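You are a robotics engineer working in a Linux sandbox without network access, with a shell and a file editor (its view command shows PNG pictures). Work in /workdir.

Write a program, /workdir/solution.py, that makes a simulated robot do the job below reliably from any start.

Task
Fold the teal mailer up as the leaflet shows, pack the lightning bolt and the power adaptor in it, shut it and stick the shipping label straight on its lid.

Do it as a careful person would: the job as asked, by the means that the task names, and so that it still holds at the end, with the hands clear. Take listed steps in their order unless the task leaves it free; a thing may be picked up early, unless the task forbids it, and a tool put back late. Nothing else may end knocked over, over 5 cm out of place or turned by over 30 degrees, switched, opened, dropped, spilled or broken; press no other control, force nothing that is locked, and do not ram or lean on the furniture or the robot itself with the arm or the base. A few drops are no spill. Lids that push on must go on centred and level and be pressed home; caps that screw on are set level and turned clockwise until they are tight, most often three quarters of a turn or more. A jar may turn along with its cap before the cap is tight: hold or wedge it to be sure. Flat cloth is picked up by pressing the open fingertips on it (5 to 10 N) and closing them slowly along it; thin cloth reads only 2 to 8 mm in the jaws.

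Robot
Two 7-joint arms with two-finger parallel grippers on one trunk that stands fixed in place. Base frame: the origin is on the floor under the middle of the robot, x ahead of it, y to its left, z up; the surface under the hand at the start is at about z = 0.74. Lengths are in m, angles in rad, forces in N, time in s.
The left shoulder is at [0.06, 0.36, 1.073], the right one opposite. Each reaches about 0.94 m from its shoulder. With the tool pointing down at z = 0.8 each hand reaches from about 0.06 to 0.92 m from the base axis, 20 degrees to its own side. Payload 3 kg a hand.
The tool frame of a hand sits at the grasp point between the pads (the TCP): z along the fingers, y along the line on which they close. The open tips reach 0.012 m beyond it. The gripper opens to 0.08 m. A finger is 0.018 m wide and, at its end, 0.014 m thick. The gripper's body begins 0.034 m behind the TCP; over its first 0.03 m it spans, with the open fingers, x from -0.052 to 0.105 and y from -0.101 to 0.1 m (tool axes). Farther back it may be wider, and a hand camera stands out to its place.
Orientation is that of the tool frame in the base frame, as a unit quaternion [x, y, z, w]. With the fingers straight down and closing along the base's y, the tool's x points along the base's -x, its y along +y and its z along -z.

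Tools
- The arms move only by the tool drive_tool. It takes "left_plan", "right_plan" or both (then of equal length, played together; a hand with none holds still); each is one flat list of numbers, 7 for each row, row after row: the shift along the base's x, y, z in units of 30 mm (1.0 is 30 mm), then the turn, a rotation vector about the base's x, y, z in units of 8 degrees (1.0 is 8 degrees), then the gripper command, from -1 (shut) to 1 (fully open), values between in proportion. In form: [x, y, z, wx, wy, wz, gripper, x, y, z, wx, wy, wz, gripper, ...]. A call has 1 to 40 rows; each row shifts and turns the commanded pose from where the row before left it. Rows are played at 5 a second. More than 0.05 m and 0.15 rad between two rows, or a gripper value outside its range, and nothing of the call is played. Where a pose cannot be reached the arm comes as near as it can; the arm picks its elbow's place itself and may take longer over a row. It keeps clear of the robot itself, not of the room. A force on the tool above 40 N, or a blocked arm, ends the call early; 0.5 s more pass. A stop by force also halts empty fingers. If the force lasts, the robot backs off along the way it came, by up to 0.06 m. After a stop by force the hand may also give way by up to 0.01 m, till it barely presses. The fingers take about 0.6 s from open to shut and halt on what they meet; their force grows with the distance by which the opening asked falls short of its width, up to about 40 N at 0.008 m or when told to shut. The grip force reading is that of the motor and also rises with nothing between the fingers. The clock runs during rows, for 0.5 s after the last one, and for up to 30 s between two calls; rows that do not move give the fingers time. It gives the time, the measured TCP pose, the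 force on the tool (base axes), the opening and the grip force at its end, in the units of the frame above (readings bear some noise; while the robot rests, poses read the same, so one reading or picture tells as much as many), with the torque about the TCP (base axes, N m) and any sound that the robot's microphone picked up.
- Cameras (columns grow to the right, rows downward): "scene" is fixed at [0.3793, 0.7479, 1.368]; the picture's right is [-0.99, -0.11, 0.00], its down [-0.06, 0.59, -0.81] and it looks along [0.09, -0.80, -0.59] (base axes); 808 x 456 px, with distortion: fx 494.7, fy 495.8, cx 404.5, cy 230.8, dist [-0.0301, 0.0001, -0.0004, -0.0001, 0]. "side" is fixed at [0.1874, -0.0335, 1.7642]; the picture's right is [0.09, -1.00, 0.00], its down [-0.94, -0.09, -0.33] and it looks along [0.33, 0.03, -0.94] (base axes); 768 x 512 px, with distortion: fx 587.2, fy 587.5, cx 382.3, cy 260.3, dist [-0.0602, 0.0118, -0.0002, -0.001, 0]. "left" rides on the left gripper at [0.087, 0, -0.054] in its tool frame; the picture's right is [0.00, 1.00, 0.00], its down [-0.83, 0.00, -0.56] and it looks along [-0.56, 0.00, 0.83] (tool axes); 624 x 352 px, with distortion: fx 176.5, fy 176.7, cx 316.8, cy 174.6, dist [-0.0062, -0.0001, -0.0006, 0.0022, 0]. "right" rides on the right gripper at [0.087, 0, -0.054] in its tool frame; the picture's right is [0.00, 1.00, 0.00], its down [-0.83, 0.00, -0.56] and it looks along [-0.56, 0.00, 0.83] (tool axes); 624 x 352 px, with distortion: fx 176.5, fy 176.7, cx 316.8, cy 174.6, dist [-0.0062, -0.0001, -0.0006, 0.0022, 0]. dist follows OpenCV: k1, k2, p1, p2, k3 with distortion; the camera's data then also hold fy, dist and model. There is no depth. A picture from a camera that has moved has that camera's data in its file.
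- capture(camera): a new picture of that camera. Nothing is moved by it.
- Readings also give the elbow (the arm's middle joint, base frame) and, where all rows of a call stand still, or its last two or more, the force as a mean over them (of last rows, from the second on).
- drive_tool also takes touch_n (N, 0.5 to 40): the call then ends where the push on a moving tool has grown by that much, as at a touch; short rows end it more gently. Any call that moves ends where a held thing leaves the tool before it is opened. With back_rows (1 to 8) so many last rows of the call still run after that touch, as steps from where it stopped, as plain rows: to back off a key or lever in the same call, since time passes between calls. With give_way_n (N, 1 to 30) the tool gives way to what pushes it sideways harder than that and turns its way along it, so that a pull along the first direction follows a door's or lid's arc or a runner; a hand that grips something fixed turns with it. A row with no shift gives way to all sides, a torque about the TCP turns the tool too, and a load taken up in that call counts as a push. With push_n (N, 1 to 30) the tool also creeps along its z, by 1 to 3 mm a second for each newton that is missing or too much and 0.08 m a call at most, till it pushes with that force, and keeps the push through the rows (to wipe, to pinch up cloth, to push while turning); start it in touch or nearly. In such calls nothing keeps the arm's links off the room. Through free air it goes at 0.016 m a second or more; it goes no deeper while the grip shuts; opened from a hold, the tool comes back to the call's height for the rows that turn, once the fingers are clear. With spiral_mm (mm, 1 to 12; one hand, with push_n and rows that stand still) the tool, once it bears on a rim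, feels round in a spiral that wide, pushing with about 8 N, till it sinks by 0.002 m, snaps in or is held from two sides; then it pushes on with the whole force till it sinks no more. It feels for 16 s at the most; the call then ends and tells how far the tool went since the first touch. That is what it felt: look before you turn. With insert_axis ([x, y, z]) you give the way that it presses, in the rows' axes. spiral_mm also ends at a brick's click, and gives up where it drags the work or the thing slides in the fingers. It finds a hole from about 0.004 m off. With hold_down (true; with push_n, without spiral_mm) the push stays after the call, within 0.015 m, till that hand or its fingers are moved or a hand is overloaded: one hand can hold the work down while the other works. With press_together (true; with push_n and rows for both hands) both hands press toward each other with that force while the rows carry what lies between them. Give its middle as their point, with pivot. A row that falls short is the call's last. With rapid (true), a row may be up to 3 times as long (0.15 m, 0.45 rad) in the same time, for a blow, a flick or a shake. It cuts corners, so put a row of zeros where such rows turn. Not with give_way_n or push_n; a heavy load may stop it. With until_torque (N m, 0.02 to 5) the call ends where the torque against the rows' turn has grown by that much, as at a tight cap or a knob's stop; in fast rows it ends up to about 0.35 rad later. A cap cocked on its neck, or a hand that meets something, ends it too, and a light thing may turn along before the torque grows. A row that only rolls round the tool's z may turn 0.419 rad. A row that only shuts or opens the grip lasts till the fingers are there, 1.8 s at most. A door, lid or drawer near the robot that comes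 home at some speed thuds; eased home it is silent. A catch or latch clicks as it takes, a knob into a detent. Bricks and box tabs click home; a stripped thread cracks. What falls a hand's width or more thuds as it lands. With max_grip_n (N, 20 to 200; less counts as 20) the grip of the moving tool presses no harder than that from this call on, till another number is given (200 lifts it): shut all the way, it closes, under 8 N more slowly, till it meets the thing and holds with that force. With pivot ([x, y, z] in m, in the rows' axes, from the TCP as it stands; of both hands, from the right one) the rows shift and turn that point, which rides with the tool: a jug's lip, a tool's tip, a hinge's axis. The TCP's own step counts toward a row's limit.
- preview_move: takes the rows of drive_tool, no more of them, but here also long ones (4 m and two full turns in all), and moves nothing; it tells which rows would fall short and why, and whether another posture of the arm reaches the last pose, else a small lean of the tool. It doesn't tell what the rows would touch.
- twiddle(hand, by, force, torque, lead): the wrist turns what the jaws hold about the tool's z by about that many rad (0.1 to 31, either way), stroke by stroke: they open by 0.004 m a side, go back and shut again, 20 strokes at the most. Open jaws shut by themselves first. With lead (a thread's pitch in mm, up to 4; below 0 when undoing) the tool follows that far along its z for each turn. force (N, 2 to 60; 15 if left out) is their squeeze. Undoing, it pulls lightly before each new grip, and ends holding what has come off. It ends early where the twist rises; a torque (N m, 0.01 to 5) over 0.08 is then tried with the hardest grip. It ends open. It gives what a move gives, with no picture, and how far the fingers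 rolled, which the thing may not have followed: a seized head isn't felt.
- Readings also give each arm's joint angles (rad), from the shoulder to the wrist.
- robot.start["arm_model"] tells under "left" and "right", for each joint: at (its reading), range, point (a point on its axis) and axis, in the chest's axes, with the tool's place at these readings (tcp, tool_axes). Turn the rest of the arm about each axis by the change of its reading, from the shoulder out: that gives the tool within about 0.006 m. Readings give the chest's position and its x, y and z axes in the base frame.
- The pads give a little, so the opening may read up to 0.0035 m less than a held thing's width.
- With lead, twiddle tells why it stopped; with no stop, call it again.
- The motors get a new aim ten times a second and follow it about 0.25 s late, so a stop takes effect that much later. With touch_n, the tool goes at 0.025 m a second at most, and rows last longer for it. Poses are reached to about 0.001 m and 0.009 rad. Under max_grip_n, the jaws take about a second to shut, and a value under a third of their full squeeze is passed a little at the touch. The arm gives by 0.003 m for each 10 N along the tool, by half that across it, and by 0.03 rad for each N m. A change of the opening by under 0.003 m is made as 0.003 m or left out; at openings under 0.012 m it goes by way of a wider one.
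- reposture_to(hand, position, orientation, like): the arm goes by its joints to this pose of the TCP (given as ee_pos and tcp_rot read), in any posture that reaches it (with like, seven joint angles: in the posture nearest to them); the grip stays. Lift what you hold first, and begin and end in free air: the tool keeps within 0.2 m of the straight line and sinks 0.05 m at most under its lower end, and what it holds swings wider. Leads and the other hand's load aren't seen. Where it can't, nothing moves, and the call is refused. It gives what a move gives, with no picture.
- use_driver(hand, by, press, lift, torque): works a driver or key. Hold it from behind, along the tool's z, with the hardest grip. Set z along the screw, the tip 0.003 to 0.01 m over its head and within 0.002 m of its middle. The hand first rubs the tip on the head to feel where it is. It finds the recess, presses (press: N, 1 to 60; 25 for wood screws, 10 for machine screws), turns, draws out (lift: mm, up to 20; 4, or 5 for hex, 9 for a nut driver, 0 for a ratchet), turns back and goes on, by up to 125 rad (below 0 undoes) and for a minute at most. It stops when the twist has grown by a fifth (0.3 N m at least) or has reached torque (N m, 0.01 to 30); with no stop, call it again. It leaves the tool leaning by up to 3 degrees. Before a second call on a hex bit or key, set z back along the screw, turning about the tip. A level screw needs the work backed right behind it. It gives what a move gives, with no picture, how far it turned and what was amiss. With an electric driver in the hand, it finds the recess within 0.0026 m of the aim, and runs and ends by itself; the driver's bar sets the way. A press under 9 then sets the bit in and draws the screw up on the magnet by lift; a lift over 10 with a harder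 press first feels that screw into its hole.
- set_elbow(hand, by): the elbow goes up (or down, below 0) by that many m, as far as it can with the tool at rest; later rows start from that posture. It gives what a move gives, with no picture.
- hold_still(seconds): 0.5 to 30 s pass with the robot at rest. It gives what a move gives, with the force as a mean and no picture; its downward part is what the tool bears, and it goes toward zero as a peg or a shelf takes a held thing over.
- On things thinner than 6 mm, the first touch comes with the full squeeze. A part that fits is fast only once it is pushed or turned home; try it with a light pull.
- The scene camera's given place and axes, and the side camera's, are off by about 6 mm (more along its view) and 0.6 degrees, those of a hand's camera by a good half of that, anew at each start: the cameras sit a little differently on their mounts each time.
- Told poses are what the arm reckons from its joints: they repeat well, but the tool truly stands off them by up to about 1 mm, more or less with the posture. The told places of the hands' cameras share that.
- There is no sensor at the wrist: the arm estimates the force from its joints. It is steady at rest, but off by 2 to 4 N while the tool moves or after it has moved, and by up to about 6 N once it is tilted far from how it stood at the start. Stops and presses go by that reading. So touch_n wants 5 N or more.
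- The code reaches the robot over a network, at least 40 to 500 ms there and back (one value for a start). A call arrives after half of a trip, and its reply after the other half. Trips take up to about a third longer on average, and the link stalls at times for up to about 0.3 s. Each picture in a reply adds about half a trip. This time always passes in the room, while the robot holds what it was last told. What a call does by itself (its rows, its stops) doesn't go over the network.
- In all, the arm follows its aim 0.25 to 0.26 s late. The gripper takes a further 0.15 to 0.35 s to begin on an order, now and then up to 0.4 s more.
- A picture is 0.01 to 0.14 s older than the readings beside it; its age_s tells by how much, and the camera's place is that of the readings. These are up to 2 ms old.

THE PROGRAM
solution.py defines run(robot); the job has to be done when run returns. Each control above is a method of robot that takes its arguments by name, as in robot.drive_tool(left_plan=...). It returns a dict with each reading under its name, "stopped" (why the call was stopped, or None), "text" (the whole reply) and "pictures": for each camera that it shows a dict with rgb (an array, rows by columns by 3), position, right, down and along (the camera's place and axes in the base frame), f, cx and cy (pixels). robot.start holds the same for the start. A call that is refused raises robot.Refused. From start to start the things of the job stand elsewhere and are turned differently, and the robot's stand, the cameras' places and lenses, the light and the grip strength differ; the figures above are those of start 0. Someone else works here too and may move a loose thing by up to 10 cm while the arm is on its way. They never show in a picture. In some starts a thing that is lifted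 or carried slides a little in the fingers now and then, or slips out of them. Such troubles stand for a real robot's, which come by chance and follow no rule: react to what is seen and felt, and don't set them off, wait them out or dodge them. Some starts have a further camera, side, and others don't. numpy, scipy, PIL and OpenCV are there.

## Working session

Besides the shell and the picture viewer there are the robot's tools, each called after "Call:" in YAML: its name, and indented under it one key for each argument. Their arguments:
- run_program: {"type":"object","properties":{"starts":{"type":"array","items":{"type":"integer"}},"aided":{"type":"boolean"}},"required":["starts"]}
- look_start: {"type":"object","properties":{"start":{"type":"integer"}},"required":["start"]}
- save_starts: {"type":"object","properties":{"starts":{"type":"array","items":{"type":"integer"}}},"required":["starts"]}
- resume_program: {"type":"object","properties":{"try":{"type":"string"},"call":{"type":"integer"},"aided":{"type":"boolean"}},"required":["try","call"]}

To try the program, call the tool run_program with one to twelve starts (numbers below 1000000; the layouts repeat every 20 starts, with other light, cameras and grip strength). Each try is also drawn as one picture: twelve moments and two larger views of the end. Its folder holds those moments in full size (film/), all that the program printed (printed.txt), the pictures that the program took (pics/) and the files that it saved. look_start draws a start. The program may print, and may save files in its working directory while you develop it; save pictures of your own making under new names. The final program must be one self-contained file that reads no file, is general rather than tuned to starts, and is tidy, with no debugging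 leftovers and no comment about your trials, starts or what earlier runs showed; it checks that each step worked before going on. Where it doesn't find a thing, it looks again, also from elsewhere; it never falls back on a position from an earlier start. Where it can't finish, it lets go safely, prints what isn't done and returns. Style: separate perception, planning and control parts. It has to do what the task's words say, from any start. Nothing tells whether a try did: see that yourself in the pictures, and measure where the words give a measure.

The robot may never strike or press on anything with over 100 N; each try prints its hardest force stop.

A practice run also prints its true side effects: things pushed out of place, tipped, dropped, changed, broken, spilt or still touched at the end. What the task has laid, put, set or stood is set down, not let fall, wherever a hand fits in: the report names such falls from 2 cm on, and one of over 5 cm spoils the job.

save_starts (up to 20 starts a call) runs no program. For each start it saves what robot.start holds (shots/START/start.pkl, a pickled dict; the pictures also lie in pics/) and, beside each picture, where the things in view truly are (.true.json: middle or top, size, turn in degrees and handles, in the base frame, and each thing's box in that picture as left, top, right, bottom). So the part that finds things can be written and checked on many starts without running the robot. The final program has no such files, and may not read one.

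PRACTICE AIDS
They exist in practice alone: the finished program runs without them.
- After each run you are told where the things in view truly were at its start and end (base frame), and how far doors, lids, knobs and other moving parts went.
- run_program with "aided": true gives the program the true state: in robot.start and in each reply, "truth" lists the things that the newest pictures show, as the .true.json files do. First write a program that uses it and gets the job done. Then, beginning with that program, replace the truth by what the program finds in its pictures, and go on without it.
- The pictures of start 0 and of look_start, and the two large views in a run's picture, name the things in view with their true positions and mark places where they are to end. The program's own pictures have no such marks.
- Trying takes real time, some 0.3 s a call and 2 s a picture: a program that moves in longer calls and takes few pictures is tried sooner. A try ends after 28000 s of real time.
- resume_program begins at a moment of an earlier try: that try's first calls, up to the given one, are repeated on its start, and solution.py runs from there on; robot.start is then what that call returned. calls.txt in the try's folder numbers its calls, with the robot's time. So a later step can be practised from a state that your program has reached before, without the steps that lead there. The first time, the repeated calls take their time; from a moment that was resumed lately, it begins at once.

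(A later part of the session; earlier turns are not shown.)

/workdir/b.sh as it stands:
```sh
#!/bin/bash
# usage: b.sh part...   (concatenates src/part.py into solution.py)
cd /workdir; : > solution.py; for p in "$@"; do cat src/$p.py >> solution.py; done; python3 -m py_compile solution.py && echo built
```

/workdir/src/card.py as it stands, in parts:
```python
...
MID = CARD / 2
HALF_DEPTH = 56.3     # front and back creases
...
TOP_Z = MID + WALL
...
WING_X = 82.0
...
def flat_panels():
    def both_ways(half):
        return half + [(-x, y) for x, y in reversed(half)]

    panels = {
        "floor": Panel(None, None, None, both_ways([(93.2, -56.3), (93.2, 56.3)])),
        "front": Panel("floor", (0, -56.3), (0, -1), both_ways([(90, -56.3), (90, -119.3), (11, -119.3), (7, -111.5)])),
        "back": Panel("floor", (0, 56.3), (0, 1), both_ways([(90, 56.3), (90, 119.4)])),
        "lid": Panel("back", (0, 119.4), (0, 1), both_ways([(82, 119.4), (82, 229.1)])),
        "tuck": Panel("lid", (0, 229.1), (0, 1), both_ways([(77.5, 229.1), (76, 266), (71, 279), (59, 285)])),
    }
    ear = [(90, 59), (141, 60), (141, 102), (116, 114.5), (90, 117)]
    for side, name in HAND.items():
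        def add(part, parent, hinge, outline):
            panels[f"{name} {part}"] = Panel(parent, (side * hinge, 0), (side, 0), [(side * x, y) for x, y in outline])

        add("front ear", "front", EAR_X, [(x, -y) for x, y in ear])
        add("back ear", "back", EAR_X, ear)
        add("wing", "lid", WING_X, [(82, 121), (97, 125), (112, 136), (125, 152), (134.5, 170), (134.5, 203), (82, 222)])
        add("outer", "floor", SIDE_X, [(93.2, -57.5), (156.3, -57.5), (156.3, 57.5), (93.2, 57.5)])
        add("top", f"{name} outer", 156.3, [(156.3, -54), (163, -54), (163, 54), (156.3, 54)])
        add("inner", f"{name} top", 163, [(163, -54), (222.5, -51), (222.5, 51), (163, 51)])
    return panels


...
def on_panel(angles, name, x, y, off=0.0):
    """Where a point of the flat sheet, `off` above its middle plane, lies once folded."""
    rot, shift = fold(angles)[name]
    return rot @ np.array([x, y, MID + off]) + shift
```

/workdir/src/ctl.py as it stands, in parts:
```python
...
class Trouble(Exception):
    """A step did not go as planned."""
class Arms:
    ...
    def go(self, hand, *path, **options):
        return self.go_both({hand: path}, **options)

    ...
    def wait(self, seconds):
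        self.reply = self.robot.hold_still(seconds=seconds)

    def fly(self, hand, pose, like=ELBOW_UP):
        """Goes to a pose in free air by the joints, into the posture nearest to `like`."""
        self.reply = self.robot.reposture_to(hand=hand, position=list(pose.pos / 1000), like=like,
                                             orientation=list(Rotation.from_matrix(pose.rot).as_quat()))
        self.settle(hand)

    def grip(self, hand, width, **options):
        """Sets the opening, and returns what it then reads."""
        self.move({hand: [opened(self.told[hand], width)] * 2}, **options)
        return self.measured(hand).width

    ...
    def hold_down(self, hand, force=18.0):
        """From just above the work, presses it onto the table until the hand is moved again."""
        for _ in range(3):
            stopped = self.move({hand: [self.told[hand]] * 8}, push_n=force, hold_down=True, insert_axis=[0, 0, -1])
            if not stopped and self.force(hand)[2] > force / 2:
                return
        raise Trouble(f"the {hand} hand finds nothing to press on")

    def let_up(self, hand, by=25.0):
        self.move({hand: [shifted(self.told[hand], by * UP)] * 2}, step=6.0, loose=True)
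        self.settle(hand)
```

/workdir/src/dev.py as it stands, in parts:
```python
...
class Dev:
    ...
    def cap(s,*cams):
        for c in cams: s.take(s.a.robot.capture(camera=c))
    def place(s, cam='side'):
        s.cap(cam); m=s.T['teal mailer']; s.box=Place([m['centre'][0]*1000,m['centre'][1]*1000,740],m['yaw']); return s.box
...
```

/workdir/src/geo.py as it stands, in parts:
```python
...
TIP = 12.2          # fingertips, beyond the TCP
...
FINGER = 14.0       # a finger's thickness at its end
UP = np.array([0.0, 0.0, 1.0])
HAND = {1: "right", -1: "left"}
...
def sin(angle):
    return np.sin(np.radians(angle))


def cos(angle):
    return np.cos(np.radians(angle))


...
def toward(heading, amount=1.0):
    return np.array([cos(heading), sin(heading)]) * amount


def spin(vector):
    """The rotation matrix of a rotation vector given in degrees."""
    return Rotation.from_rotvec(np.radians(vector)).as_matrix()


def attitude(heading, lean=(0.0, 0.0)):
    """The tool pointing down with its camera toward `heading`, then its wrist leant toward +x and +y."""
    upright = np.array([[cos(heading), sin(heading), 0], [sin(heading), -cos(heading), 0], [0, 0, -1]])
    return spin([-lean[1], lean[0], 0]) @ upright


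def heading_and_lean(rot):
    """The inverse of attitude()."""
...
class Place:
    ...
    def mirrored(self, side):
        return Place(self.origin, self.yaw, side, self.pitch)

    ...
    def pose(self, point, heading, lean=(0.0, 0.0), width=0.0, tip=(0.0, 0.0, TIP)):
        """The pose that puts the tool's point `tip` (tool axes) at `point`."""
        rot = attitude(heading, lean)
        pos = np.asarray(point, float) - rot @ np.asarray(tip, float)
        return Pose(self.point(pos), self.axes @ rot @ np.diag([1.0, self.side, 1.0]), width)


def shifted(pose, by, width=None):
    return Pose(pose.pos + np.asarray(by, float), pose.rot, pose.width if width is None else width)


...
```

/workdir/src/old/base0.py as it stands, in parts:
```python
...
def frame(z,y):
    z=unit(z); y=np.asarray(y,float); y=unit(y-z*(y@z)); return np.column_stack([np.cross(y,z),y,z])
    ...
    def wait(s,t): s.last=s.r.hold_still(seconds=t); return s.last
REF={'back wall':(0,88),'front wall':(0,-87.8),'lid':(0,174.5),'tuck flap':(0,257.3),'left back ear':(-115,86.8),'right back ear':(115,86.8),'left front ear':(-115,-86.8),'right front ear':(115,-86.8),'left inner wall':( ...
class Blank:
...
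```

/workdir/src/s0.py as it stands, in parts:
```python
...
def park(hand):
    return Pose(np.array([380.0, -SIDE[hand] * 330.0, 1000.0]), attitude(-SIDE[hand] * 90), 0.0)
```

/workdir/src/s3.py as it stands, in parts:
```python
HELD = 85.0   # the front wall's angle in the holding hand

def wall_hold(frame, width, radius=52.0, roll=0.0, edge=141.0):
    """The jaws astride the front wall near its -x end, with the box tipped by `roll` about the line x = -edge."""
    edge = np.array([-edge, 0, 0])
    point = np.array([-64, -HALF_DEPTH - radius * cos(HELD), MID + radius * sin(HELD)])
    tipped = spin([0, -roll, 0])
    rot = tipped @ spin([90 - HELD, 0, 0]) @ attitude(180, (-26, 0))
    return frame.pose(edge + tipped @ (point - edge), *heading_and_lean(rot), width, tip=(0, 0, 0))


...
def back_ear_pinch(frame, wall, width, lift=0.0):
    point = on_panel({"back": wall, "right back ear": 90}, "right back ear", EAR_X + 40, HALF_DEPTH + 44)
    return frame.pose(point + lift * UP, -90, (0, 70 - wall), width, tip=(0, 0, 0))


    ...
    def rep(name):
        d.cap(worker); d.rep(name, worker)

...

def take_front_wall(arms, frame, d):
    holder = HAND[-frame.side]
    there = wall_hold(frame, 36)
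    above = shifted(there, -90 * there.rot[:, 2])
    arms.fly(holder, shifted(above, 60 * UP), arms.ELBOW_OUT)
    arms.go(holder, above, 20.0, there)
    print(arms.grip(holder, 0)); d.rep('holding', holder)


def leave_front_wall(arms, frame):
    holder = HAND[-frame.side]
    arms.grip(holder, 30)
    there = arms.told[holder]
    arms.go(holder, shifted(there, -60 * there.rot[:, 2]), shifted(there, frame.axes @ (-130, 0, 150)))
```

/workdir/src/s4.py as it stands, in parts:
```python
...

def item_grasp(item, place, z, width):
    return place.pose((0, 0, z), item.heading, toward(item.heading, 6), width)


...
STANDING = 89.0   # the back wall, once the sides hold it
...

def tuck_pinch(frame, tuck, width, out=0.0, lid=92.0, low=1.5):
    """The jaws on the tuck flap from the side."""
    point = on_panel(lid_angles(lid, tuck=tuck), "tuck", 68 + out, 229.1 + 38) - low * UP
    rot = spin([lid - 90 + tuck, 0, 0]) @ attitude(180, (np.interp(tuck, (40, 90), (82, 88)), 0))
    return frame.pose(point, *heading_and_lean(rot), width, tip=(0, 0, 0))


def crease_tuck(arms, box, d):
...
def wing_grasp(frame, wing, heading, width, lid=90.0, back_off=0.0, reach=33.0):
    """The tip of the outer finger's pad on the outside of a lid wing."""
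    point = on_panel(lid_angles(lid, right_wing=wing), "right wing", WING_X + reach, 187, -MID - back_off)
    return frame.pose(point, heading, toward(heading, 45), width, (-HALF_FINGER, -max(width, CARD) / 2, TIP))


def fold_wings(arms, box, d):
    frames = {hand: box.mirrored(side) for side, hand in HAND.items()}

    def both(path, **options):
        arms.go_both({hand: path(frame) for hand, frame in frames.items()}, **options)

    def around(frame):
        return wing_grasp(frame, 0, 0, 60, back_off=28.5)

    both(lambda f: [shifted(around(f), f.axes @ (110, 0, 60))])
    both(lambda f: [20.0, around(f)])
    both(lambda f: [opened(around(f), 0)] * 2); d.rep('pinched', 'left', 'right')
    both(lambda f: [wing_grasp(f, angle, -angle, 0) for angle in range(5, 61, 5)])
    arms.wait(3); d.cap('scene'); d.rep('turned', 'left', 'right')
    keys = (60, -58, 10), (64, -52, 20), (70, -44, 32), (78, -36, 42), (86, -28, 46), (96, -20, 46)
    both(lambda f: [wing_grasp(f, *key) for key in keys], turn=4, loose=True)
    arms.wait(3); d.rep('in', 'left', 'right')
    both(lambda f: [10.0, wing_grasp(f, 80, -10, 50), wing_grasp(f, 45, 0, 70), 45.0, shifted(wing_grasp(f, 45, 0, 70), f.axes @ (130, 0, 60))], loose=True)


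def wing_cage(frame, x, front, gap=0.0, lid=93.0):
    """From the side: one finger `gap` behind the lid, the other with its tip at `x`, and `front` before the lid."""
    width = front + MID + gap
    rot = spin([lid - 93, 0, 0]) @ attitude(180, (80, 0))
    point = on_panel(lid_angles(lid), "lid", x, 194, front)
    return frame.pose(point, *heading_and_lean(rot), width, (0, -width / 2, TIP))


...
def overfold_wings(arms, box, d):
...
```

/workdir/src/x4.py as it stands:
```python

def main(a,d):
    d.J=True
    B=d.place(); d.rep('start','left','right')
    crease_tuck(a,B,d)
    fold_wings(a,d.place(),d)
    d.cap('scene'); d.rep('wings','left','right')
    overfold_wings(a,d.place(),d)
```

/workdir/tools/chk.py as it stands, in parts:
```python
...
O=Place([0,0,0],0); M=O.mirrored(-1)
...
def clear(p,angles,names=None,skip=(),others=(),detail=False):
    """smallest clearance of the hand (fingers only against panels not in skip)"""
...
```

View /workdir/view/m.png

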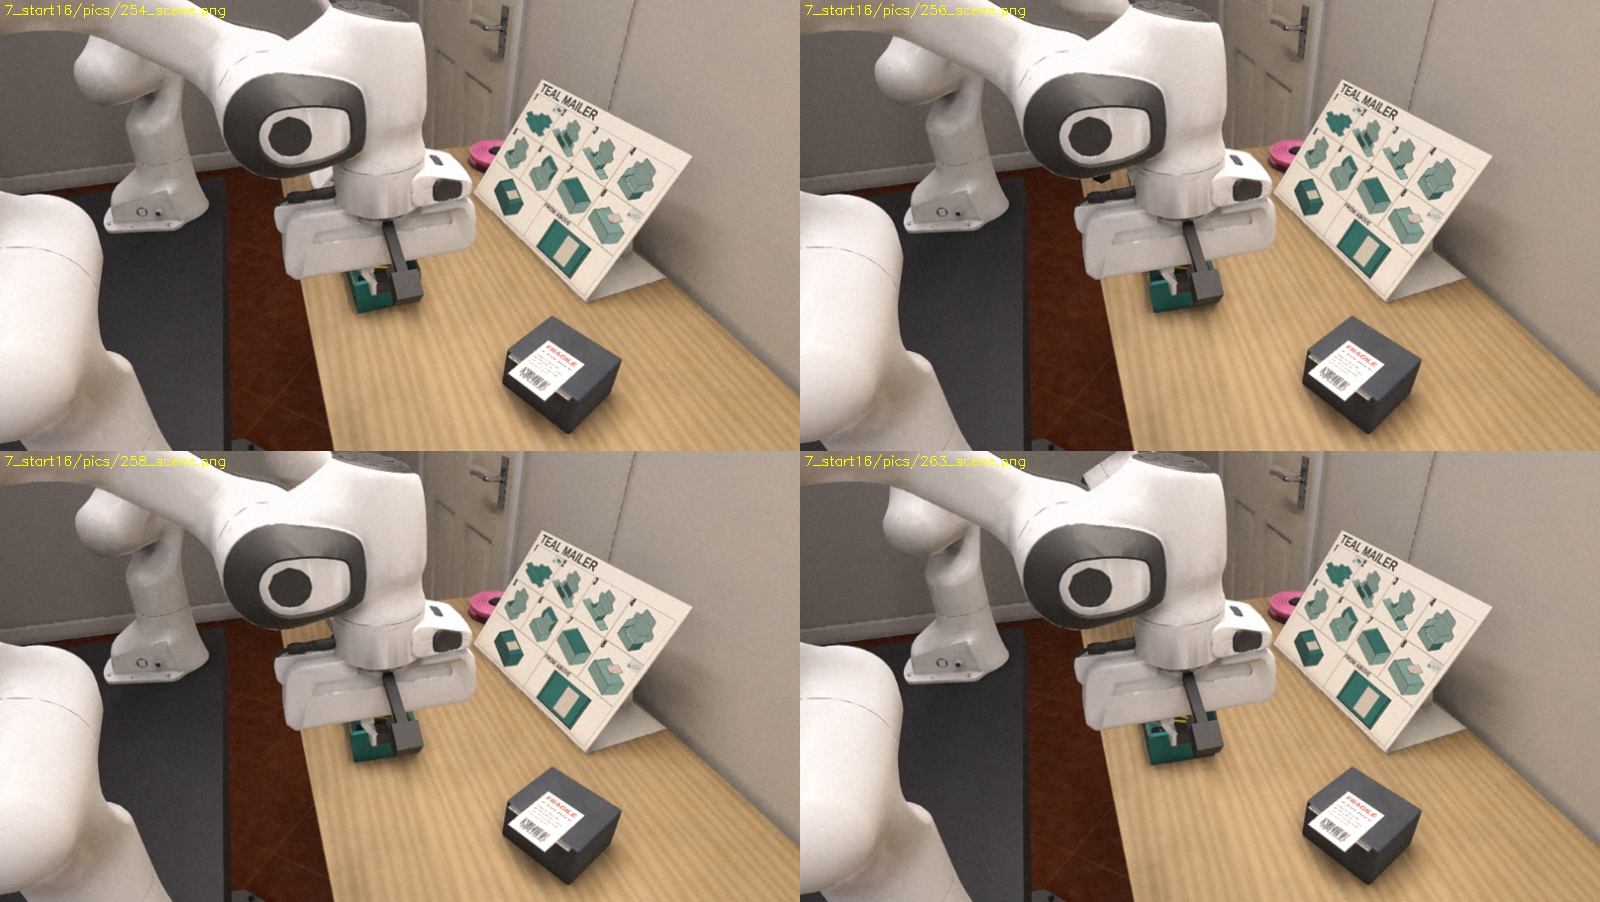

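```bash
cd /workdir; cat tools/ik.py; cat > /tmp/w.py <<'E'
exec(open('/workdir/tools/chk.py').read())
exec(open('/workdir/src/s4.py').read().split('def item_grasp')[0]); STANDING=89
def lid_angles(lid, **more):
    return {"back": STANDING, "lid": lid - STANDING, **{name.replace("_", " "): angle for name, angle in more.items()}}
base={'front':89}
for s in('left','right'): base.update({s+' front ear':90,s+' back ear':90,s+' outer':90,s+' top':90,s+' inner':90})
def wp(wing,lid,lean,r,y,flip):
    point=on_panel(lid_angles(lid,right_wing=wing),'right wing',WING_X+r,y)
    rot=spin([lid-90,0,0])@attitude(-wing+180*flip,toward(-wing,lean))
    return O.pose(point,*heading_and_lean(rot),3,tip=(0,0,0))
for tuck in(55,70):
 for flip in(0,1):
  for lean in(30,40,45,50):
   for r,y in((42,187),(42,175)):
    print(tuck,flip,lean,r,y,[ '%.0f %s'%clear(wp(w,90,lean,r,y,flip),{**base,**lid_angles(90,right_wing=w,tuck=tuck)},skip=('right wing',),names=['lid','tuck','right top','front','right outer'],detail=True) for w in(0,30,60,75,90)])
E
python3 /tmp/w.py
```

```text
import pickle,numpy as np
from scipy.spatial.transform import Rotation as R_
from scipy.optimize import least_squares
_s=pickle.load(open('/workdir/shots/16/start.pkl','rb')); AM=_s['arm_model']; CH=np.array(_s['chest position'])
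def fk(h,q):
    m=AM[h]; Rm=np.eye(3); t=np.zeros(3); pts=[]; axs=[]
    for i in range(7):
        p=np.array(m['point'][i]); ax=np.array(m['axis'][i]); ax=ax/np.linalg.norm(ax)
        pts.append(Rm@p+t+CH); axs.append(Rm@ax)
        r=R_.from_rotvec(ax*(q[i]-m['at'][i])).as_matrix()
        t=Rm@(p-r@p)+t; Rm=Rm@r
    return (Rm@np.array(m['tcp'])+t+CH)*1000, Rm@np.array(m['tool_axes']).T, np.array(pts)*1000, np.array(axs)
def ik(h,pose,q0,w=0.02,n=80):
    lo,hi=np.array(AM[h]['range']).T; q=np.array(q0,float)
    for it in range(n):
        p,r,pts,axs=fk(h,q); e=np.r_[(pose.pos-p)/300,R_.from_matrix(pose.rot@r.T).as_rotvec()]
        if np.abs(e).max()<2e-4: break
        J=np.vstack([np.cross(axs,(p-pts)/300).T,axs.T])
        free=np.ones(7,bool)
        for _ in range(3):
            Jf=J*free; dq=Jf.T@np.linalg.solve(Jf@Jf.T+w*w*np.eye(6),e)
            bad=((q<=lo)&(dq<0))|((q>=hi)&(dq>0))
            if not bad.any(): break
            free&=~bad
        q=np.clip(q+dq/max(1,np.abs(dq).max()/0.3),lo,hi)
    return q,np.abs(e).max()
def sols(h,pose,N=60,seed=0):
    lo,hi=np.array(AM[h]['range']).T; rng=np.random.default_rng(seed); out=[]
    for _ in range(N):
        q0=rng.uniform([-1,-1,-1.5,1.5,-2.5,0,-3],[2,1.5,1.5,2.8,2.5,2,2]); q,e=ik(h,pose,q0)
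        if e<1e-3: out.append(q)
    return np.array(out)
def show(h,pose):
    S=sols(h,pose); rows=[]
    for q in S:
        el=fk(h,q)[2][3]; rows.append((np.degrees(np.arctan2(el[1]*(-1 if h=='right' else 1)-360,el[2]-1073)),q,el))
    last=None
    for a,q,el in sorted(rows,key=lambda r:r[0]):
        key=(int(a//15),q[5]>0,abs(q[4])>1.57)
        if key!=last: print(f'{a:5.0f}',np.round(q,2),el.round())
        last=key
55 0 30 42 187 ['28 finger/lid', '17 block/tuck', '2 block/tuck', '1 block/tuck', '-1 block/tuck']
55 0 30 42 175 ['23 block/lid', '16 block/tuck', '2 block/tuck', '-1 block/tuck', '-1 block/tuck']
55 0 40 42 187 ['27 finger/lid', '27 finger/lid', '11 block/tuck', '1 block/tuck', '-1 block/tuck']
55 0 40 42 175 ['27 finger/lid', '27 finger/lid', '11 block/tuck', '5 block/tuck', '-0 block/tuck']
55 0 45 42 187 ['27 finger/lid', '27 finger/lid', '16 block/tuck', '6 block/tuck', '0 block/tuck']
55 0 45 42 175 ['27 finger/lid', '27 finger/lid', '17 block/tuck', '9 block/tuck', '6 block/tuck']
55 0 50 42 187 ['26 finger/lid', '26 finger/lid', '21 block/tuck', '11 block/tuck', '4 block/tuck']
55 0 50 42 175 ['26 finger/lid', '26 finger/lid', '23 block/tuck', '14 block/tuck', '10 block/tuck']
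55 1 30 42 187 ['24 cam/tuck', '24 cam/tuck', '13 body/tuck', '7 body/tuck', '1 body/tuck']
55 1 30 42 175 ['14 cam/tuck', '14 cam/tuck', '16 cam/tuck', '11 cam/tuck', '2 cam/tuck']
55 1 40 42 187 ['26 finger/lid', '26 finger/lid', '23 body/tuck', '17 body/tuck', '11 body/tuck']
55 1 40 42 175 ['23 cam/tuck', '20 cam/tuck', '14 cam/tuck', '14 cam/tuck', '5 cam/tuck']
55 1 45 42 187 ['26 finger/lid', '26 finger/lid', '24 cam/tuck', '22 body/tuck', '16 body/tuck']
55 1 45 42 175 ['26 finger/lid', '23 cam/tuck', '14 cam/tuck', '12 cam/tuck', '10 cam/tuck']
55 1 50 42 187 ['26 finger/lid', '26 finger/lid', '25 cam/tuck', '21 cam/tuck', '20 cam/tuck']
55 1 50 42 175 ['26 finger/lid', '26 finger/lid', '16 cam/tuck', '10 cam/tuck', '10 cam/tuck']
70 0 30 42 187 ['28 finger/lid', '19 block/tuck', '5 block/tuck', '0 body/tuck', '-1 block/tuck']
70 0 30 42 175 ['23 block/lid', '17 block/tuck', '1 block/tuck', '-0 block/tuck', '-0 block/tuck']
70 0 40 42 187 ['27 finger/lid', '27 finger/lid', '11 block/tuck', '3 block/tuck', '-1 block/tuck']
70 0 40 42 175 ['27 finger/lid', '27 finger/lid', '9 block/tuck', '-1 block/tuck', '-1 block/tuck']
70 0 45 42 187 ['27 finger/lid', '27 finger/lid', '14 block/tuck', '4 block/tuck', '-0 block/tuck']
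70 0 45 42 175 ['27 finger/lid', '27 finger/lid', '14 block/tuck', '3 block/tuck', '0 block/tuck']
70 0 50 42 187 ['26 finger/lid', '26 finger/lid', '18 block/tuck', '6 block/tuck', '0 block/tuck']
70 0 50 42 175 ['26 finger/lid', '26 finger/lid', '18 block/tuck', '7 block/tuck', '0 block/tuck']
70 1 30 42 187 ['27 finger/lid', '27 body/tuck', '7 body/tuck', '0 body/tuck', '0 body/tuck']
70 1 30 42 175 ['20 cam/tuck', '21 cam/tuck', '9 body/tuck', '1 body/tuck', '-0 body/tuck']
70 1 40 42 187 ['26 finger/lid', '26 finger/lid', '17 body/tuck', '8 body/tuck', '0 body/tuck']
70 1 40 42 175 ['26 finger/lid', '26 finger/lid', '19 body/tuck', '12 body/tuck', '6 body/tuck']
70 1 45 42 187 ['26 finger/lid', '26 finger/lid', '22 body/tuck', '13 body/tuck', '4 body/tuck']
70 1 45 42 175 ['26 finger/lid', '26 finger/lid', '24 body/tuck', '17 body/tuck', '11 body/tuck']
70 1 50 42 187 ['26 finger/lid', '26 finger/lid', '26 finger/lid', '18 body/tuck', '10 body/tuck']
70 1 50 42 175 ['26 finger/lid', '26 finger/lid', '25 cam/tuck', '22 body/tuck', '16 body/tuck']
```

```bash
cd /workdir; python3 - <<'E'
s=open('src/s3.py').read()
s=s.replace('def wall_hold(frame, width, radius=52.0, roll=0.0, edge=141.0):','def wall_hold(frame, width, radius=52.0, roll=0.0, edge=141.0, x=-64.0, wall=HELD):')
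s=s.replace('''np.array([-64, -HALF_DEPTH - radius * cos(HELD), MID + radius * sin(HELD)])''','''np.array([x, -HALF_DEPTH - radius * cos(wall), MID + radius * sin(wall)])''')
s=s.replace('spin([90 - HELD, 0, 0]) @ attitude(180, (-26, 0))','spin([90 - wall, 0, 0]) @ attitude(180, (-26, 0))')
s=s.replace('''def take_front_wall(arms, frame, d):
    holder = HAND[-frame.side]
    there = wall_hold(frame, 36)''','''def take_front_wall(arms, frame, d, **where):
    holder = HAND[-frame.side]
    there = wall_hold(frame, 36, **where)''')
open('src/s3.py','w').write(s)
s=open('src/s4.py').read()
i=s.index('def fold_wings'); j=s.index('def wing_cage')
s=s[:i]+'''def steady(arms, frame, d):
    """The hand of the other side takes the front wall and presses the box onto the table."""
    take_front_wall(arms, frame, d, x=-45, wall=STANDING)
    arms.hold_down(HAND[-frame.side], 16)


def let_go(arms, frame):
    arms.let_up(HAND[-frame.side], 5)
    leave_front_wall(arms, frame)


def crease_wing(arms, frame, d):
    hand = HAND[frame.side]
    around = wing_grasp(frame, 0, 0, 60, back_off=28.5)
    arms.go(hand, shifted(around, frame.axes @ (110, 0, 60)), 20.0, around)
    print(arms.grip(hand, 0)); d.rep('pinched', 'left', 'right')
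    arms.go(hand, *[wing_grasp(frame, angle, -angle, 0) for angle in range(5, 61, 5)])
    arms.wait(3); d.cap('scene'); d.rep('turned', 'left', 'right')
    keys = (60, -58, 10), (64, -52, 20), (70, -44, 32), (78, -36, 42), (86, -28, 46), (98, -20, 46)
    arms.go(hand, *[wing_grasp(frame, *key) for key in keys], turn=4, loose=True)
    arms.wait(3); d.rep('in', 'left', 'right')
    away = wing_grasp(frame, 45, 0, 70)
    arms.go(hand, 10.0, wing_grasp(frame, 80, -10, 50), away, 45.0, shifted(away, frame.axes @ (130, 0, 60)), loose=True)
    d.cap('side'); d.rep('away', 'left', 'right')


'''+s[j:]
open('src/s4.py','w').write(s)
open('src/x4.py','w').write('''
def main(a,d):
    B=d.place(); L=B.mirrored(-1); d.rep('start','left','right')
    a.go('left',park('left'))
    steady(a,L,d)
    crease_tuck(a,B,d)
    crease_wing(a,L,d)
    let_go(a,L); B=d.place(); d.rep('swap','left','right')
    steady(a,B,d)
    crease_wing(a,B,d)
    let_go(a,B)
    overfold_wings(a,d.place(),d)
''')
E
./b.sh geo card ctl dev s0 s2 s3 s4 x4
```

```text
built
```

Call:
resume_program:
  try: "050_start16"
  call: 196
  aided: true

```text
start 16: the program ran to its end; ended at 641 s after 40 calls; force stops 1, the hardest at 40 N; side effects: order bolt on the floor; order adaptor on the floor; picture: runs/058_start16/film.png
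truly, at the start (base frame, m): teal mailer middle [0.423, 0.002, 0.741], turned -82.0 degrees; lightning bolt middle [0.537, 0.267, 0.748], turned -145.0 degrees; teal mailer inside top [0.427, 0.002, 0.743], turned -82.0 degrees; power adaptor middle [0.549, 0.404, 0.751], turned 160.0 degrees; shipping label middle [0.602, -0.355, 0.815], turned -65.0 degrees; label feeder middle [0.637, -0.339, 0.777], turned -65.0 degrees; teal mailer left lid wing middle [0.582, 0.13, 0.741], turned to 0.0 degrees (shut 90.0, open 0.0); teal mailer right back ear middle [0.525, -0.1, 0.741], turned to 0.0 degrees (shut 90.0, open 0.0); teal mailer right inner wall middle [0.45, -0.191, 0.741], turned to 0.0 degrees (shut 90.0, open 0.0); teal mailer right wall top middle [0.445, -0.157, 0.741], turned to 0.0 degrees (shut 90.0, open 0.0); teal mailer left back ear middle [0.493, 0.127, 0.741], turned to 0.0 degrees (shut 90.0, open 0.0); teal mailer right lid wing middle [0.611, -0.079, 0.741], turned to 0.0 degrees (shut 90.0, open 0.0); teal mailer right outer wall middle [0.44, -0.122, 0.741], turned to -0.0 degrees (shut 90.0, open 0.0); teal mailer left inner wall middle [0.397, 0.194, 0.741], turned to 0.0 degrees (shut 90.0, open 0.0); pink neon reel middle [0.875, 0.38, 0.758], turned 12.0 degrees; teal mailer left wall top middle [0.401, 0.16, 0.741], turned to 0.0 degrees (shut 90.0, open 0.0)
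truly, at the end (base frame, m): teal mailer middle [0.249, -0.01, 0.105], turned -104.0 degrees; lightning bolt middle [0.504, -0.06, 0.008], turned -132.0 degrees; teal mailer inside top [0.249, -0.01, 0.101], turned -104.0 degrees; power adaptor middle [0.781, 0.081, 0.011], turned -97.0 degrees; shipping label middle [0.602, -0.355, 0.815], turned -65.0 degrees; label feeder middle [0.637, -0.339, 0.777], turned -65.0 degrees
truly, parts that move: teal mailer left lid wing turns from 90 (shut) to 0 (open) degrees: 0 at the start, -1.1 to 0 on the way, -1.1 at the end; teal mailer right back ear turns from 90 (shut) to 0 (open) degrees: 0 at the start, 0 to 0 on the way, 0 at the end; teal mailer right inner wall turns from 90 (shut) to 0 (open) degrees: 0 at the start, 0 to 90 on the way, 85.6 at the end; teal mailer right wall top turns from 90 (shut) to 0 (open) degrees: 0 at the start, 0 to 95 on the way, 93.7 at the end; teal mailer left back ear turns from 90 (shut) to 0 (open) degrees: 0 at the start, 0 to 0 on the way, 0 at the end; teal mailer right lid wing turns from 90 (shut) to 0 (open) degrees: 0 at the start, -0.4 to 6.7 on the way, 6.7 at the end; teal mailer right outer wall turns from 90 (shut) to 0 (open) degrees: -0 at the start, -0 to 89.6 on the way, 89.6 at the end; teal mailer left inner wall turns from 90 (shut) to 0 (open) degrees: 0 at the start, 0 to 93.2 on the way, 93.2 at the end
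/0 bw=90 fw=89 lfe=90 liw=93 l=9 riw=85 rlw=7 row=90 rwt=95
0.0
563 pinched: l[-67.5  50.7 212.7] w0.0 F[0.2 3.7 4. ] box[-96. -67.   2.] -56/0 bw=90 fw=89 lfe=90 liw=93 l=13 riw=85 rlw=7 row=90 rwt=95
566 45: l[-67.1  24.3 199.8] w0.0 F[-1.   3.5  6.7] box[-96. -68.   1.] -56/0 bw=91 fw=89 lfe=90 liw=93 l=27 riw=85 rlw=7 row=90 rwt=95
569 90: l[-67.7  14.6 173.2] w0.0 F[-0.1  2.9  6.7] box[-91. -76.   2.] -52/0 bw=91 fw=89 lfe=90 lwt=86 l=26 riw=85 rlw=7 row=90 rwt=94
572 125: l[-67.4  21.7 151.5] w0.0 F[-0.2  2.4  6.1] box[-79. -94.   1.] -43/0 bw=91 fw=89 lfe=90 liw=93 l=14 riw=85 rlw=7 row=90 rwt=94
580 back: l[-67.3  15.9 186.1] w0.0 F[1.1 3.2 3.9] box[-79. -99.   1.] -40/0 bw=91 fw=90 lfe=90 liw=93 l=13 riw=86 rlw=7 row=90 rwt=94
586 free: l[-217.4   37.6  250.1] w29.9 F[1.3 2.6 5.7] box[-79. -99.   1.] -40/0 bw=91 fw=90 lfe=90 liw=93 low=90 l=13 riw=86 rlw=7 row=90 rwt=94
0.0
596 pinched: l[-128.    56.1  136.5] w0.0 F[0.8 1.5 2.8] r[ 44.8 -58.   14.8] w0.0 F[ 2.6  0.9 16.1] box[-79. -99.   1.] -40/0 bw=91 fw=90 lfe=90 liw=93 l=13 riw=86 rlw=7 row=90 rwt=94
605 turned: l[-104.3   14.3  136.6] w0.0 F[-0.8  0.9  2.2] r[ 44.8 -58.   14.8] w0.0 F[ 2.5  0.9 16.2] box[ -73. -104.   10.] -38/9 bw=91 fw=90 lfe=90 liw=93 l=24 riw=86 rlw=7 row=90 rwt=94
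614 in: l[-83.8  -3.3 136.8] w45.0 F[1.  1.8 1.6] r[ 44.8 -58.   14.8] w0.0 F[ 2.6  0.7 15.6] box[ -56. -131.  -18.] -44/43 bw=91 fw=90 lfe=90 liw=93 low=90 lwt=86 l=12 riw=86 rlw=7 row=90 rwt=94
617 away: l[-249.4   -1.2  196.8] w69.9 F[2.9 1.9 2.7] r[ 44.8 -58.   14.8] w0.0 F[ 3.4  0.7 16. ] box[ -56. -131.  -18.] -44/44 bw=91 fw=90 lfe=90 liw=93 low=90 lwt=86 l=12 riw=86 rlw=7 row=90 rwt=94
624 swap: l[-49.6 230.  196.6] w69.9 F[2.6 0.7 3.1] r[ 216.7 -106.   163.3] w30.2 F[-1.4  2.   0.5] box[ -1.   1. -19.] -46/44 bw=90 fw=90 liw=93 l=12 riw=86 rlw=7 row=90 rwt=94
0.0
635 holding: l[-44.8 -56.8  53.9] w0.0 F[ 1.5 -1.   0.9] box[  19.  -65. -635.] -104/112 
TROUBLE the left hand finds nothing to press on
left_joint angles: [-0.452, -1.011, 2.225, 2.655, 2.477, 0.489, -1.201] | right_joint angles: [-0.286, 0.148, 0.407, 2.545, -2.318, -0.55, 0.949] | left joints allow a turn about the tool's z of: [0.524, -1.047] | stops so far: 5, the hardest at 40 N | stopped in row 1 (left hand): the arm was blocked (hand on the robot's body); the commanded pose is now the measured one
641 trouble: l[-44.8 -56.9  -2. ] w0.0 F[ 2.5 -0.6 -0.2] r[ 216.3 -105.6  163.5] w30.2 F[-0.8 -1.9 -1.2] box[  19.  -65. -635.] -104/112
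```

```bash
cd /workdir; cat $(ls -d runs/* | tail -1)/printed.txt | sed 's/ \(lfe\|liw\|low\|lwt\|riw\|row\|rwt\|rfe\)=[0-9]*//g' | cut -c1-220
```

```text
534 start: l[-113.6  -76.7  142.7] w70.5 F[ 2.2  1.1 -0.4] r[325.3 -34.9 260. ] w0.0 F[-0.7  0.6  1.7] box[0. 0. 1.] -90/0 bw=89 fw=89 l=3
0.0
547 holding: r[ 45.1 -58.1  52.2] w0.0 F[ 0.5 -1.7 -0.5] box[-96. -67.   2.] -56/0 bw=90 fw=89 l=9 rlw=7
0.0
563 pinched: l[-67.5  50.7 212.7] w0.0 F[0.2 3.7 4. ] box[-96. -67.   2.] -56/0 bw=90 fw=89 l=13 rlw=7
566 45: l[-67.1  24.3 199.8] w0.0 F[-1.   3.5  6.7] box[-96. -68.   1.] -56/0 bw=91 fw=89 l=27 rlw=7
569 90: l[-67.7  14.6 173.2] w0.0 F[-0.1  2.9  6.7] box[-91. -76.   2.] -52/0 bw=91 fw=89 l=26 rlw=7
572 125: l[-67.4  21.7 151.5] w0.0 F[-0.2  2.4  6.1] box[-79. -94.   1.] -43/0 bw=91 fw=89 l=14 rlw=7
580 back: l[-67.3  15.9 186.1] w0.0 F[1.1 3.2 3.9] box[-79. -99.   1.] -40/0 bw=91 fw=90 l=13 rlw=7
586 free: l[-217.4   37.6  250.1] w29.9 F[1.3 2.6 5.7] box[-79. -99.   1.] -40/0 bw=91 fw=90 l=13 rlw=7
0.0
596 pinched: l[-128.    56.1  136.5] w0.0 F[0.8 1.5 2.8] r[ 44.8 -58.   14.8] w0.0 F[ 2.6  0.9 16.1] box[-79. -99.   1.] -40/0 bw=91 fw=90 l=13 rlw=7
605 turned: l[-104.3   14.3  136.6] w0.0 F[-0.8  0.9  2.2] r[ 44.8 -58.   14.8] w0.0 F[ 2.5  0.9 16.2] box[ -73. -104.   10.] -38/9 bw=91 fw=90 l=24 rlw=7
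614 in: l[-83.8  -3.3 136.8] w45.0 F[1.  1.8 1.6] r[ 44.8 -58.   14.8] w0.0 F[ 2.6  0.7 15.6] box[ -56. -131.  -18.] -44/43 bw=91 fw=90 l=12 rlw=7
617 away: l[-249.4   -1.2  196.8] w69.9 F[2.9 1.9 2.7] r[ 44.8 -58.   14.8] w0.0 F[ 3.4  0.7 16. ] box[ -56. -131.  -18.] -44/44 bw=91 fw=90 l=12 rlw=7
624 swap: l[-49.6 230.  196.6] w69.9 F[2.6 0.7 3.1] r[ 216.7 -106.   163.3] w30.2 F[-1.4  2.   0.5] box[ -1.   1. -19.] -46/44 bw=90 fw=90 l=12 rlw=7
0.0
635 holding: l[-44.8 -56.8  53.9] w0.0 F[ 1.5 -1.   0.9] box[  19.  -65. -635.] -104/112 
TROUBLE the left hand finds nothing to press on
left_joint angles: [-0.452, -1.011, 2.225, 2.655, 2.477, 0.489, -1.201] | right_joint angles: [-0.286, 0.148, 0.407, 2.545, -2.318, -0.55, 0.949] | left joints allow a turn about the tool's z of: [0.524, -1.047] | stops 
641 trouble: l[-44.8 -56.9  -2. ] w0.0 F[ 2.5 -0.6 -0.2] r[ 216.3 -105.6  163.5] w30.2 F[-0.8 -1.9 -1.2] box[  19.  -65. -635.] -104/112 
```

```bash
cd /workdir; python3 - <<'E'
s=open('src/s3.py').read()
s=s.replace('''    arms.fly(holder, shifted(above, 60 * UP), arms.ELBOW_OUT)
    arms.go(holder, above, 20.0, there)
    print(arms.grip(holder, 0)); d.rep('holding', holder)''','''    arms.fly(holder, shifted(above, frame.axes @ (-170, -20, 170)), arms.ELBOW_OUT)
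    arms.go(holder, shifted(above, frame.axes @ (0, -20, 0)), 20.0, shifted(there, -35 * there.rot[:, 2]), there)
    if arms.grip(holder, 0) < 1.5:
        raise Trouble("the front wall is not between the jaws")
    d.rep('holding', holder)''')
s=s.replace('''shifted(there, -60 * there.rot[:, 2]), shifted(there, frame.axes @ (-130, 0, 150)))''','''shifted(there, -45 * there.rot[:, 2]), shifted(there, frame.axes @ (-60, -20, 90)),
            shifted(there, frame.axes @ (-210, -20, 200)))''')
open('src/s3.py','w').write(s)
E
./b.sh geo card ctl dev s0 s2 s3 s4 x4
cat > p.sh <<'E'
#!/bin/bash
cd /workdir; cat ${1:-$(ls -d runs/* | tail -1)}/printed.txt | sed 's/ \(lfe\|liw\|low\|lwt\|riw\|row\|rwt\|rfe\)=[0-9]*//g' | cut -c1-${2:-220}
E
chmod +x p.sh
```

```text
built
```

Call:
resume_program:
  try: "050_start16"
  call: 196
  aided: true

```text
start 16: the program ran to its end; ended at 627 s after 34 calls; force stops 1, the hardest at 54 N; side effects: none; picture: runs/059_start16/film.png
truly, at the start (base frame, m): teal mailer middle [0.423, 0.002, 0.741], turned -82.0 degrees; lightning bolt middle [0.537, 0.267, 0.748], turned -145.0 degrees; teal mailer inside top [0.427, 0.002, 0.743], turned -82.0 degrees; power adaptor middle [0.549, 0.404, 0.751], turned 160.0 degrees; shipping label middle [0.602, -0.355, 0.815], turned -65.0 degrees; label feeder middle [0.637, -0.339, 0.777], turned -65.0 degrees; teal mailer left lid wing middle [0.582, 0.13, 0.741], turned to 0.0 degrees (shut 90.0, open 0.0); teal mailer right back ear middle [0.525, -0.1, 0.741], turned to 0.0 degrees (shut 90.0, open 0.0); teal mailer right inner wall middle [0.45, -0.191, 0.741], turned to 0.0 degrees (shut 90.0, open 0.0); teal mailer right wall top middle [0.445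, -0.157, 0.741], turned to 0.0 degrees (shut 90.0, open 0.0); teal mailer left back ear middle [0.493, 0.127, 0.741], turned to 0.0 degrees (shut 90.0, open 0.0); teal mailer right lid wing middle [0.611, -0.079, 0.741], turned to 0.0 degrees (shut 90.0, open 0.0); teal mailer right outer wall middle [0.44, -0.122, 0.741], turned to -0.0 degrees (shut 90.0, open 0.0); teal mailer left inner wall middle [0.397, 0.194, 0.741], turned to 0.0 degrees (shut 90.0, open 0.0); pink neon reel middle [0.875, 0.38, 0.758], turned 12.0 degrees; teal mailer left wall top middle [0.401, 0.16, 0.741], turned to 0.0 degrees (shut 90.0, open 0.0)
truly, at the end (base frame, m): teal mailer middle [0.444, -0.013, 0.742], turned -101.0 degrees; lightning bolt middle [0.446, 0.008, 0.751], turned -56.0 degrees; teal mailer inside top [0.447, -0.014, 0.743], turned -101.0 degrees; power adaptor middle [0.43, -0.048, 0.754], turned 169.0 degrees; shipping label middle [0.602, -0.355, 0.815], turned -65.0 degrees; teal mailer front wall middle [0.388, -0.002, 0.773], turned to 89.4 degrees (shut 90.0, open 0.0); teal mailer left front ear middle [0.43, 0.081, 0.772], turned to 89.5 degrees (shut 90.0, open 0.0); teal mailer left wall top middle [0.461, 0.075, 0.804], turned to 95.0 degrees (shut 90.0, open 0.0); teal mailer left inner wall middle [0.46, 0.072, 0.773], turned to 85.4 degrees (shut 90.0, open 0.0); teal mailer left outer wall middle [0.461, 0.078, 0.773], turned to 89.6 degrees (shut 90.0, open 0.0); teal mailer left lid wing middle [0.494, 0.073, 0.858], turned to 56.9 degrees (shut 90.0, open 0.0); teal mailer tuck flap middle [0.465, -0.018, 0.925], turned to 60.9 degrees (shut 90.0, open 0.0); teal mailer lid middle [0.495, -0.023, 0.859], turned to 4.8 degrees (shut 90.0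, open 0.0); teal mailer back wall middle [0.499, -0.024, 0.773], turned to 89.9 degrees (shut 90.0, open 0.0); teal mailer right wall top middle [0.426, -0.102, 0.805], turned to 89.2 degrees (shut 90.0, open 0.0); teal mailer right inner wall middle [0.427, -0.098, 0.774], turned to 90.1 degrees (shut 90.0, open 0.0)
truly, parts that move: teal mailer left lid wing turns from 90 (shut) to 0 (open) degrees: 0 at the start, -55.1 to 100.5 on the way, 56.9 at the end; teal mailer right back ear turns from 90 (shut) to 0 (open) degrees: 0 at the start, 0 to 0 on the way, 0 at the end; teal mailer right inner wall turns from 90 (shut) to 0 (open) degrees: 0 at the start, 0 to 90.1 on the way, 90.1 at the end; teal mailer right wall top turns from 90 (shut) to 0 (open) degrees: 0 at the start, 0 to 89.5 on the way, 89.2 at the end; teal mailer left back ear turns from 90 (shut) to 0 (open) degrees: 0 at the start, 0 to 0 on the way, 0 at the end; teal mailer right lid wing turns from 90 (shut) to 0 (open) degrees: 0 at the start, -0.4 to 0 on the way, -0.3 at the end; teal mailer right outer wall turns from 90 (shut) to 0 (open) degrees: -0 at the start, -0 to 89.6 on the way, 89.6 at the end; teal mailer left inner wall turns from 90 (shut) to 0 (open) degrees: 0 at the start, 0 to 92.8 on the way, 85.4 at the end
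hed: l[-67.   51.1 212.4] w2.6 F[0.1 2.  5.6] box[0. 0. 1.] -90/0 bw=89 fw=90 lfe=90 liw=92 l=3 riw=90 row=90 rwt=89
561 45: l[-67.   24.2 200.8] w2.6 F[1.  2.3 8. ] box[0. 0. 1.] -90/0 bw=89 fw=90 lfe=90 lwt=87 l=4 riw=90 row=90 rwt=89 tf=43
564 90: l[-67.   16.6 176.8] w2.6 F[-1.6  3.  19.2] box[0. 0. 3.] -90/2 bw=88 fw=91 lfe=90 liw=92 lwt=87 l=2 riw=90 row=90 rwt=89 tf=90
568 125: l[-67.6  20.9 155.2] w2.6 F[-3.3 -4.1 18.6] box[0. 1. 3.] -90/2 bw=87 fw=91 liw=92 llw=-55 low=90 lwt=87 l=4 riw=90 row=90 rwt=89 tf=122
576 back: l[-68.   16.1 186. ] w2.6 F[-2.2  3.5  4.6] box[0. 2. 2.] -89/0 bw=89 fw=89 lfe=90 llw=-30 lwt=87 l=4 riw=90 row=90 rwt=89 tf=69
581 free: l[-217.1   37.7  249.1] w29.6 F[1.3 1.9 5.4] box[0. 2. 2.] -90/0 bw=89 fw=89 lfe=90 liw=93 low=90 lwt=87 l=4 riw=90 row=90 rwt=89
2.6
591 pinched: l[-128.    56.9  137.3] w2.6 F[-1.6  2.   3.5] r[ 46.1 -55.6  52.3] w2.9 F[ 0.5 -0.  15.2] box[0. 1. 2.] -90/0 bw=90 fw=89 liw=93 low=90 lwt=87 riw=90 row=90 rwt=89 tf=64
600 turned: l[-104.5   16.1  137.7] w2.6 F[-1.1  4.9 -0.2] r[ 46.2 -55.7  52.3] w2.9 F[ 1.8 -2.8 16.7] box[0. 1. 2.] -90/1 fw=90 lfe=90 liw=93 llw=61 low=90 lwt=87 riw=90 row=90 rwt=89 tf=64
609 in: l[-83.5  -3.1 137. ] w45.0 F[-1.4  1.1  1.9] r[ 46.3 -55.8  52.2] w2.9 F[ 0.8  1.2 16.3] box[1. 2. 2.] -90/0 fw=89 lfe=90 liw=93 llw=100 low=90 lwt=86 l=4 riw=90 row=90 rwt=89 tf=62
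612 away: l[-249.4   -1.4  196.4] w69.9 F[0.7 2.5 2.9] r[ 46.2 -55.7  52.2] w2.9 F[ 2.9 -1.7 17.2] box[0. 2. 2.] -90/0 bw=90 fw=89 lfe=90 liw=93 low=90 lwt=86 l=4 riw=90 row=90 rwt=89
619 swap: l[-249.6   -2.1  196.2] w69.9 F[1.2 1.8 3.2] r[256.8 -78.8 250.8] w29.9 F[-0.7 -3.1  0.5] box[0. 0. 1.] -90/0 lfe=90 liw=93 llw=57 low=90 lwt=86 l=3 riw=90 row=90 rwt=89 tf=60
TROUBLE a move was stopped: stopped in row 11 (left hand): the force on the tool passed its limit at 54 N (the readings are from after the stop); th
left_joint angles: [1.93, 0.316, -1.019, 2.621, 1.801, 0.421, -2.309] | right_joint angles: [0.185, -0.782, -0.054, 3.016, 0.538, 0.895, -1.772] | left joints allow a turn about the tool's z of: [1.396, -4.363] | stops so far: 4, the hardest at 54 N | stopped in row 11 (left hand): the force on the tool passed its limit at 54 N (the readings are from after the stop); the commanded pose is now the measured one
627 trouble: l[-61.5 -55.5  95.3] w35.9 F[1.1 2.5 0.3] r[256.5 -78.4 251.6] w29.9 F[-0.3 -1.1  1.5] box[ 8. 28.  2.] -101/0 bw=90 fw=89 lfe=90 liw=85 llw=57 low=90 lwt=95 l=5 riw=90 rwt=89 tf=61
```

```bash
cd /workdir; ./p.sh | head -12
```

```text
534 start: l[-113.6  -76.7  142.7] w70.5 F[ 2.2  1.1 -0.4] r[325.3 -34.9 260. ] w0.0 F[-0.7  0.6  1.7] box[0. 0. 1.] -90/0 bw=89 fw=89 l=3
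546 holding: r[ 46.3 -57.5  53.7] w2.6 F[ 2.4 -1.4  2.2] box[-0. -1.  2.] -90/0 bw=89 fw=89 l=4
2.6
558 pinched: l[-67.   51.1 212.4] w2.6 F[0.1 2.  5.6] box[0. 0. 1.] -90/0 bw=89 fw=90 l=3
561 45: l[-67.   24.2 200.8] w2.6 F[1.  2.3 8. ] box[0. 0. 1.] -90/0 bw=89 fw=90 l=4 tf=43
564 90: l[-67.   16.6 176.8] w2.6 F[-1.6  3.  19.2] box[0. 0. 3.] -90/2 bw=88 fw=91 l=2 tf=90
568 125: l[-67.6  20.9 155.2] w2.6 F[-3.3 -4.1 18.6] box[0. 1. 3.] -90/2 bw=87 fw=91 llw=-55 l=4 tf=122
576 back: l[-68.   16.1 186. ] w2.6 F[-2.2  3.5  4.6] box[0. 2. 2.] -89/0 bw=89 fw=89 llw=-30 l=4 tf=69
581 free: l[-217.1   37.7  249.1] w29.6 F[1.3 1.9 5.4] box[0. 2. 2.] -90/0 bw=89 fw=89 l=4
2.6
591 pinched: l[-128.    56.9  137.3] w2.6 F[-1.6  2.   3.5] r[ 46.1 -55.6  52.3] w2.9 F[ 0.5 -0.  15.2] box[0. 1. 2.] -90/0 bw=90 fw=89 tf=64
600 turned: l[-104.5   16.1  137.7] w2.6 F[-1.1  4.9 -0.2] r[ 46.2 -55.7  52.3] w2.9 F[ 1.8 -2.8 16.7] box[0. 1. 2.] -90/1 fw=90 llw=61 tf=64
```

```bash
cd /workdir; python3 - <<'E'
s=open('src/s4.py').read()
i=s.index('def steady'); j=s.index('def crease_wing')
s=s[:i]+'''def rim_press(frame, above, out=0.0):
    """One finger of the open jaws on the front wall's top edge, toward its -x end."""
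    return frame.pose((-50 - out, -HALF_DEPTH - 1, TOP_Z + above), 180, width=80, tip=(0, (80 + FINGER) / 2, TIP))


def steady(arms, frame, d):
    """The hand of the other side presses the box onto the table."""
    holder = HAND[-frame.side]
    arms.go(holder, shifted(rim_press(frame, 70, 170), frame.axes @ (0, -20, 0)), rim_press(frame, 40), 10.0, rim_press(frame, 4))
    arms.hold_down(holder, 22)


def let_go(arms, frame):
    holder = HAND[-frame.side]
    arms.let_up(holder, 15)
    arms.go(holder, rim_press(frame, 40), rim_press(frame, 70, 170))


'''+s[j:]
s=s.replace('68 + out, 229.1 + 38) - low * UP','66 + out, 229.1 + 45)').replace(', lid=92.0, low=1.5',', lid=92.0').replace('np.interp(tuck, (40, 90), (82, 88))','np.interp(tuck, (70, 110), (80, 87))')
open('src/s4.py','w').write(s)
E
./b.sh geo card ctl dev s0 s2 s3 s4 x4
```

```text
built
```

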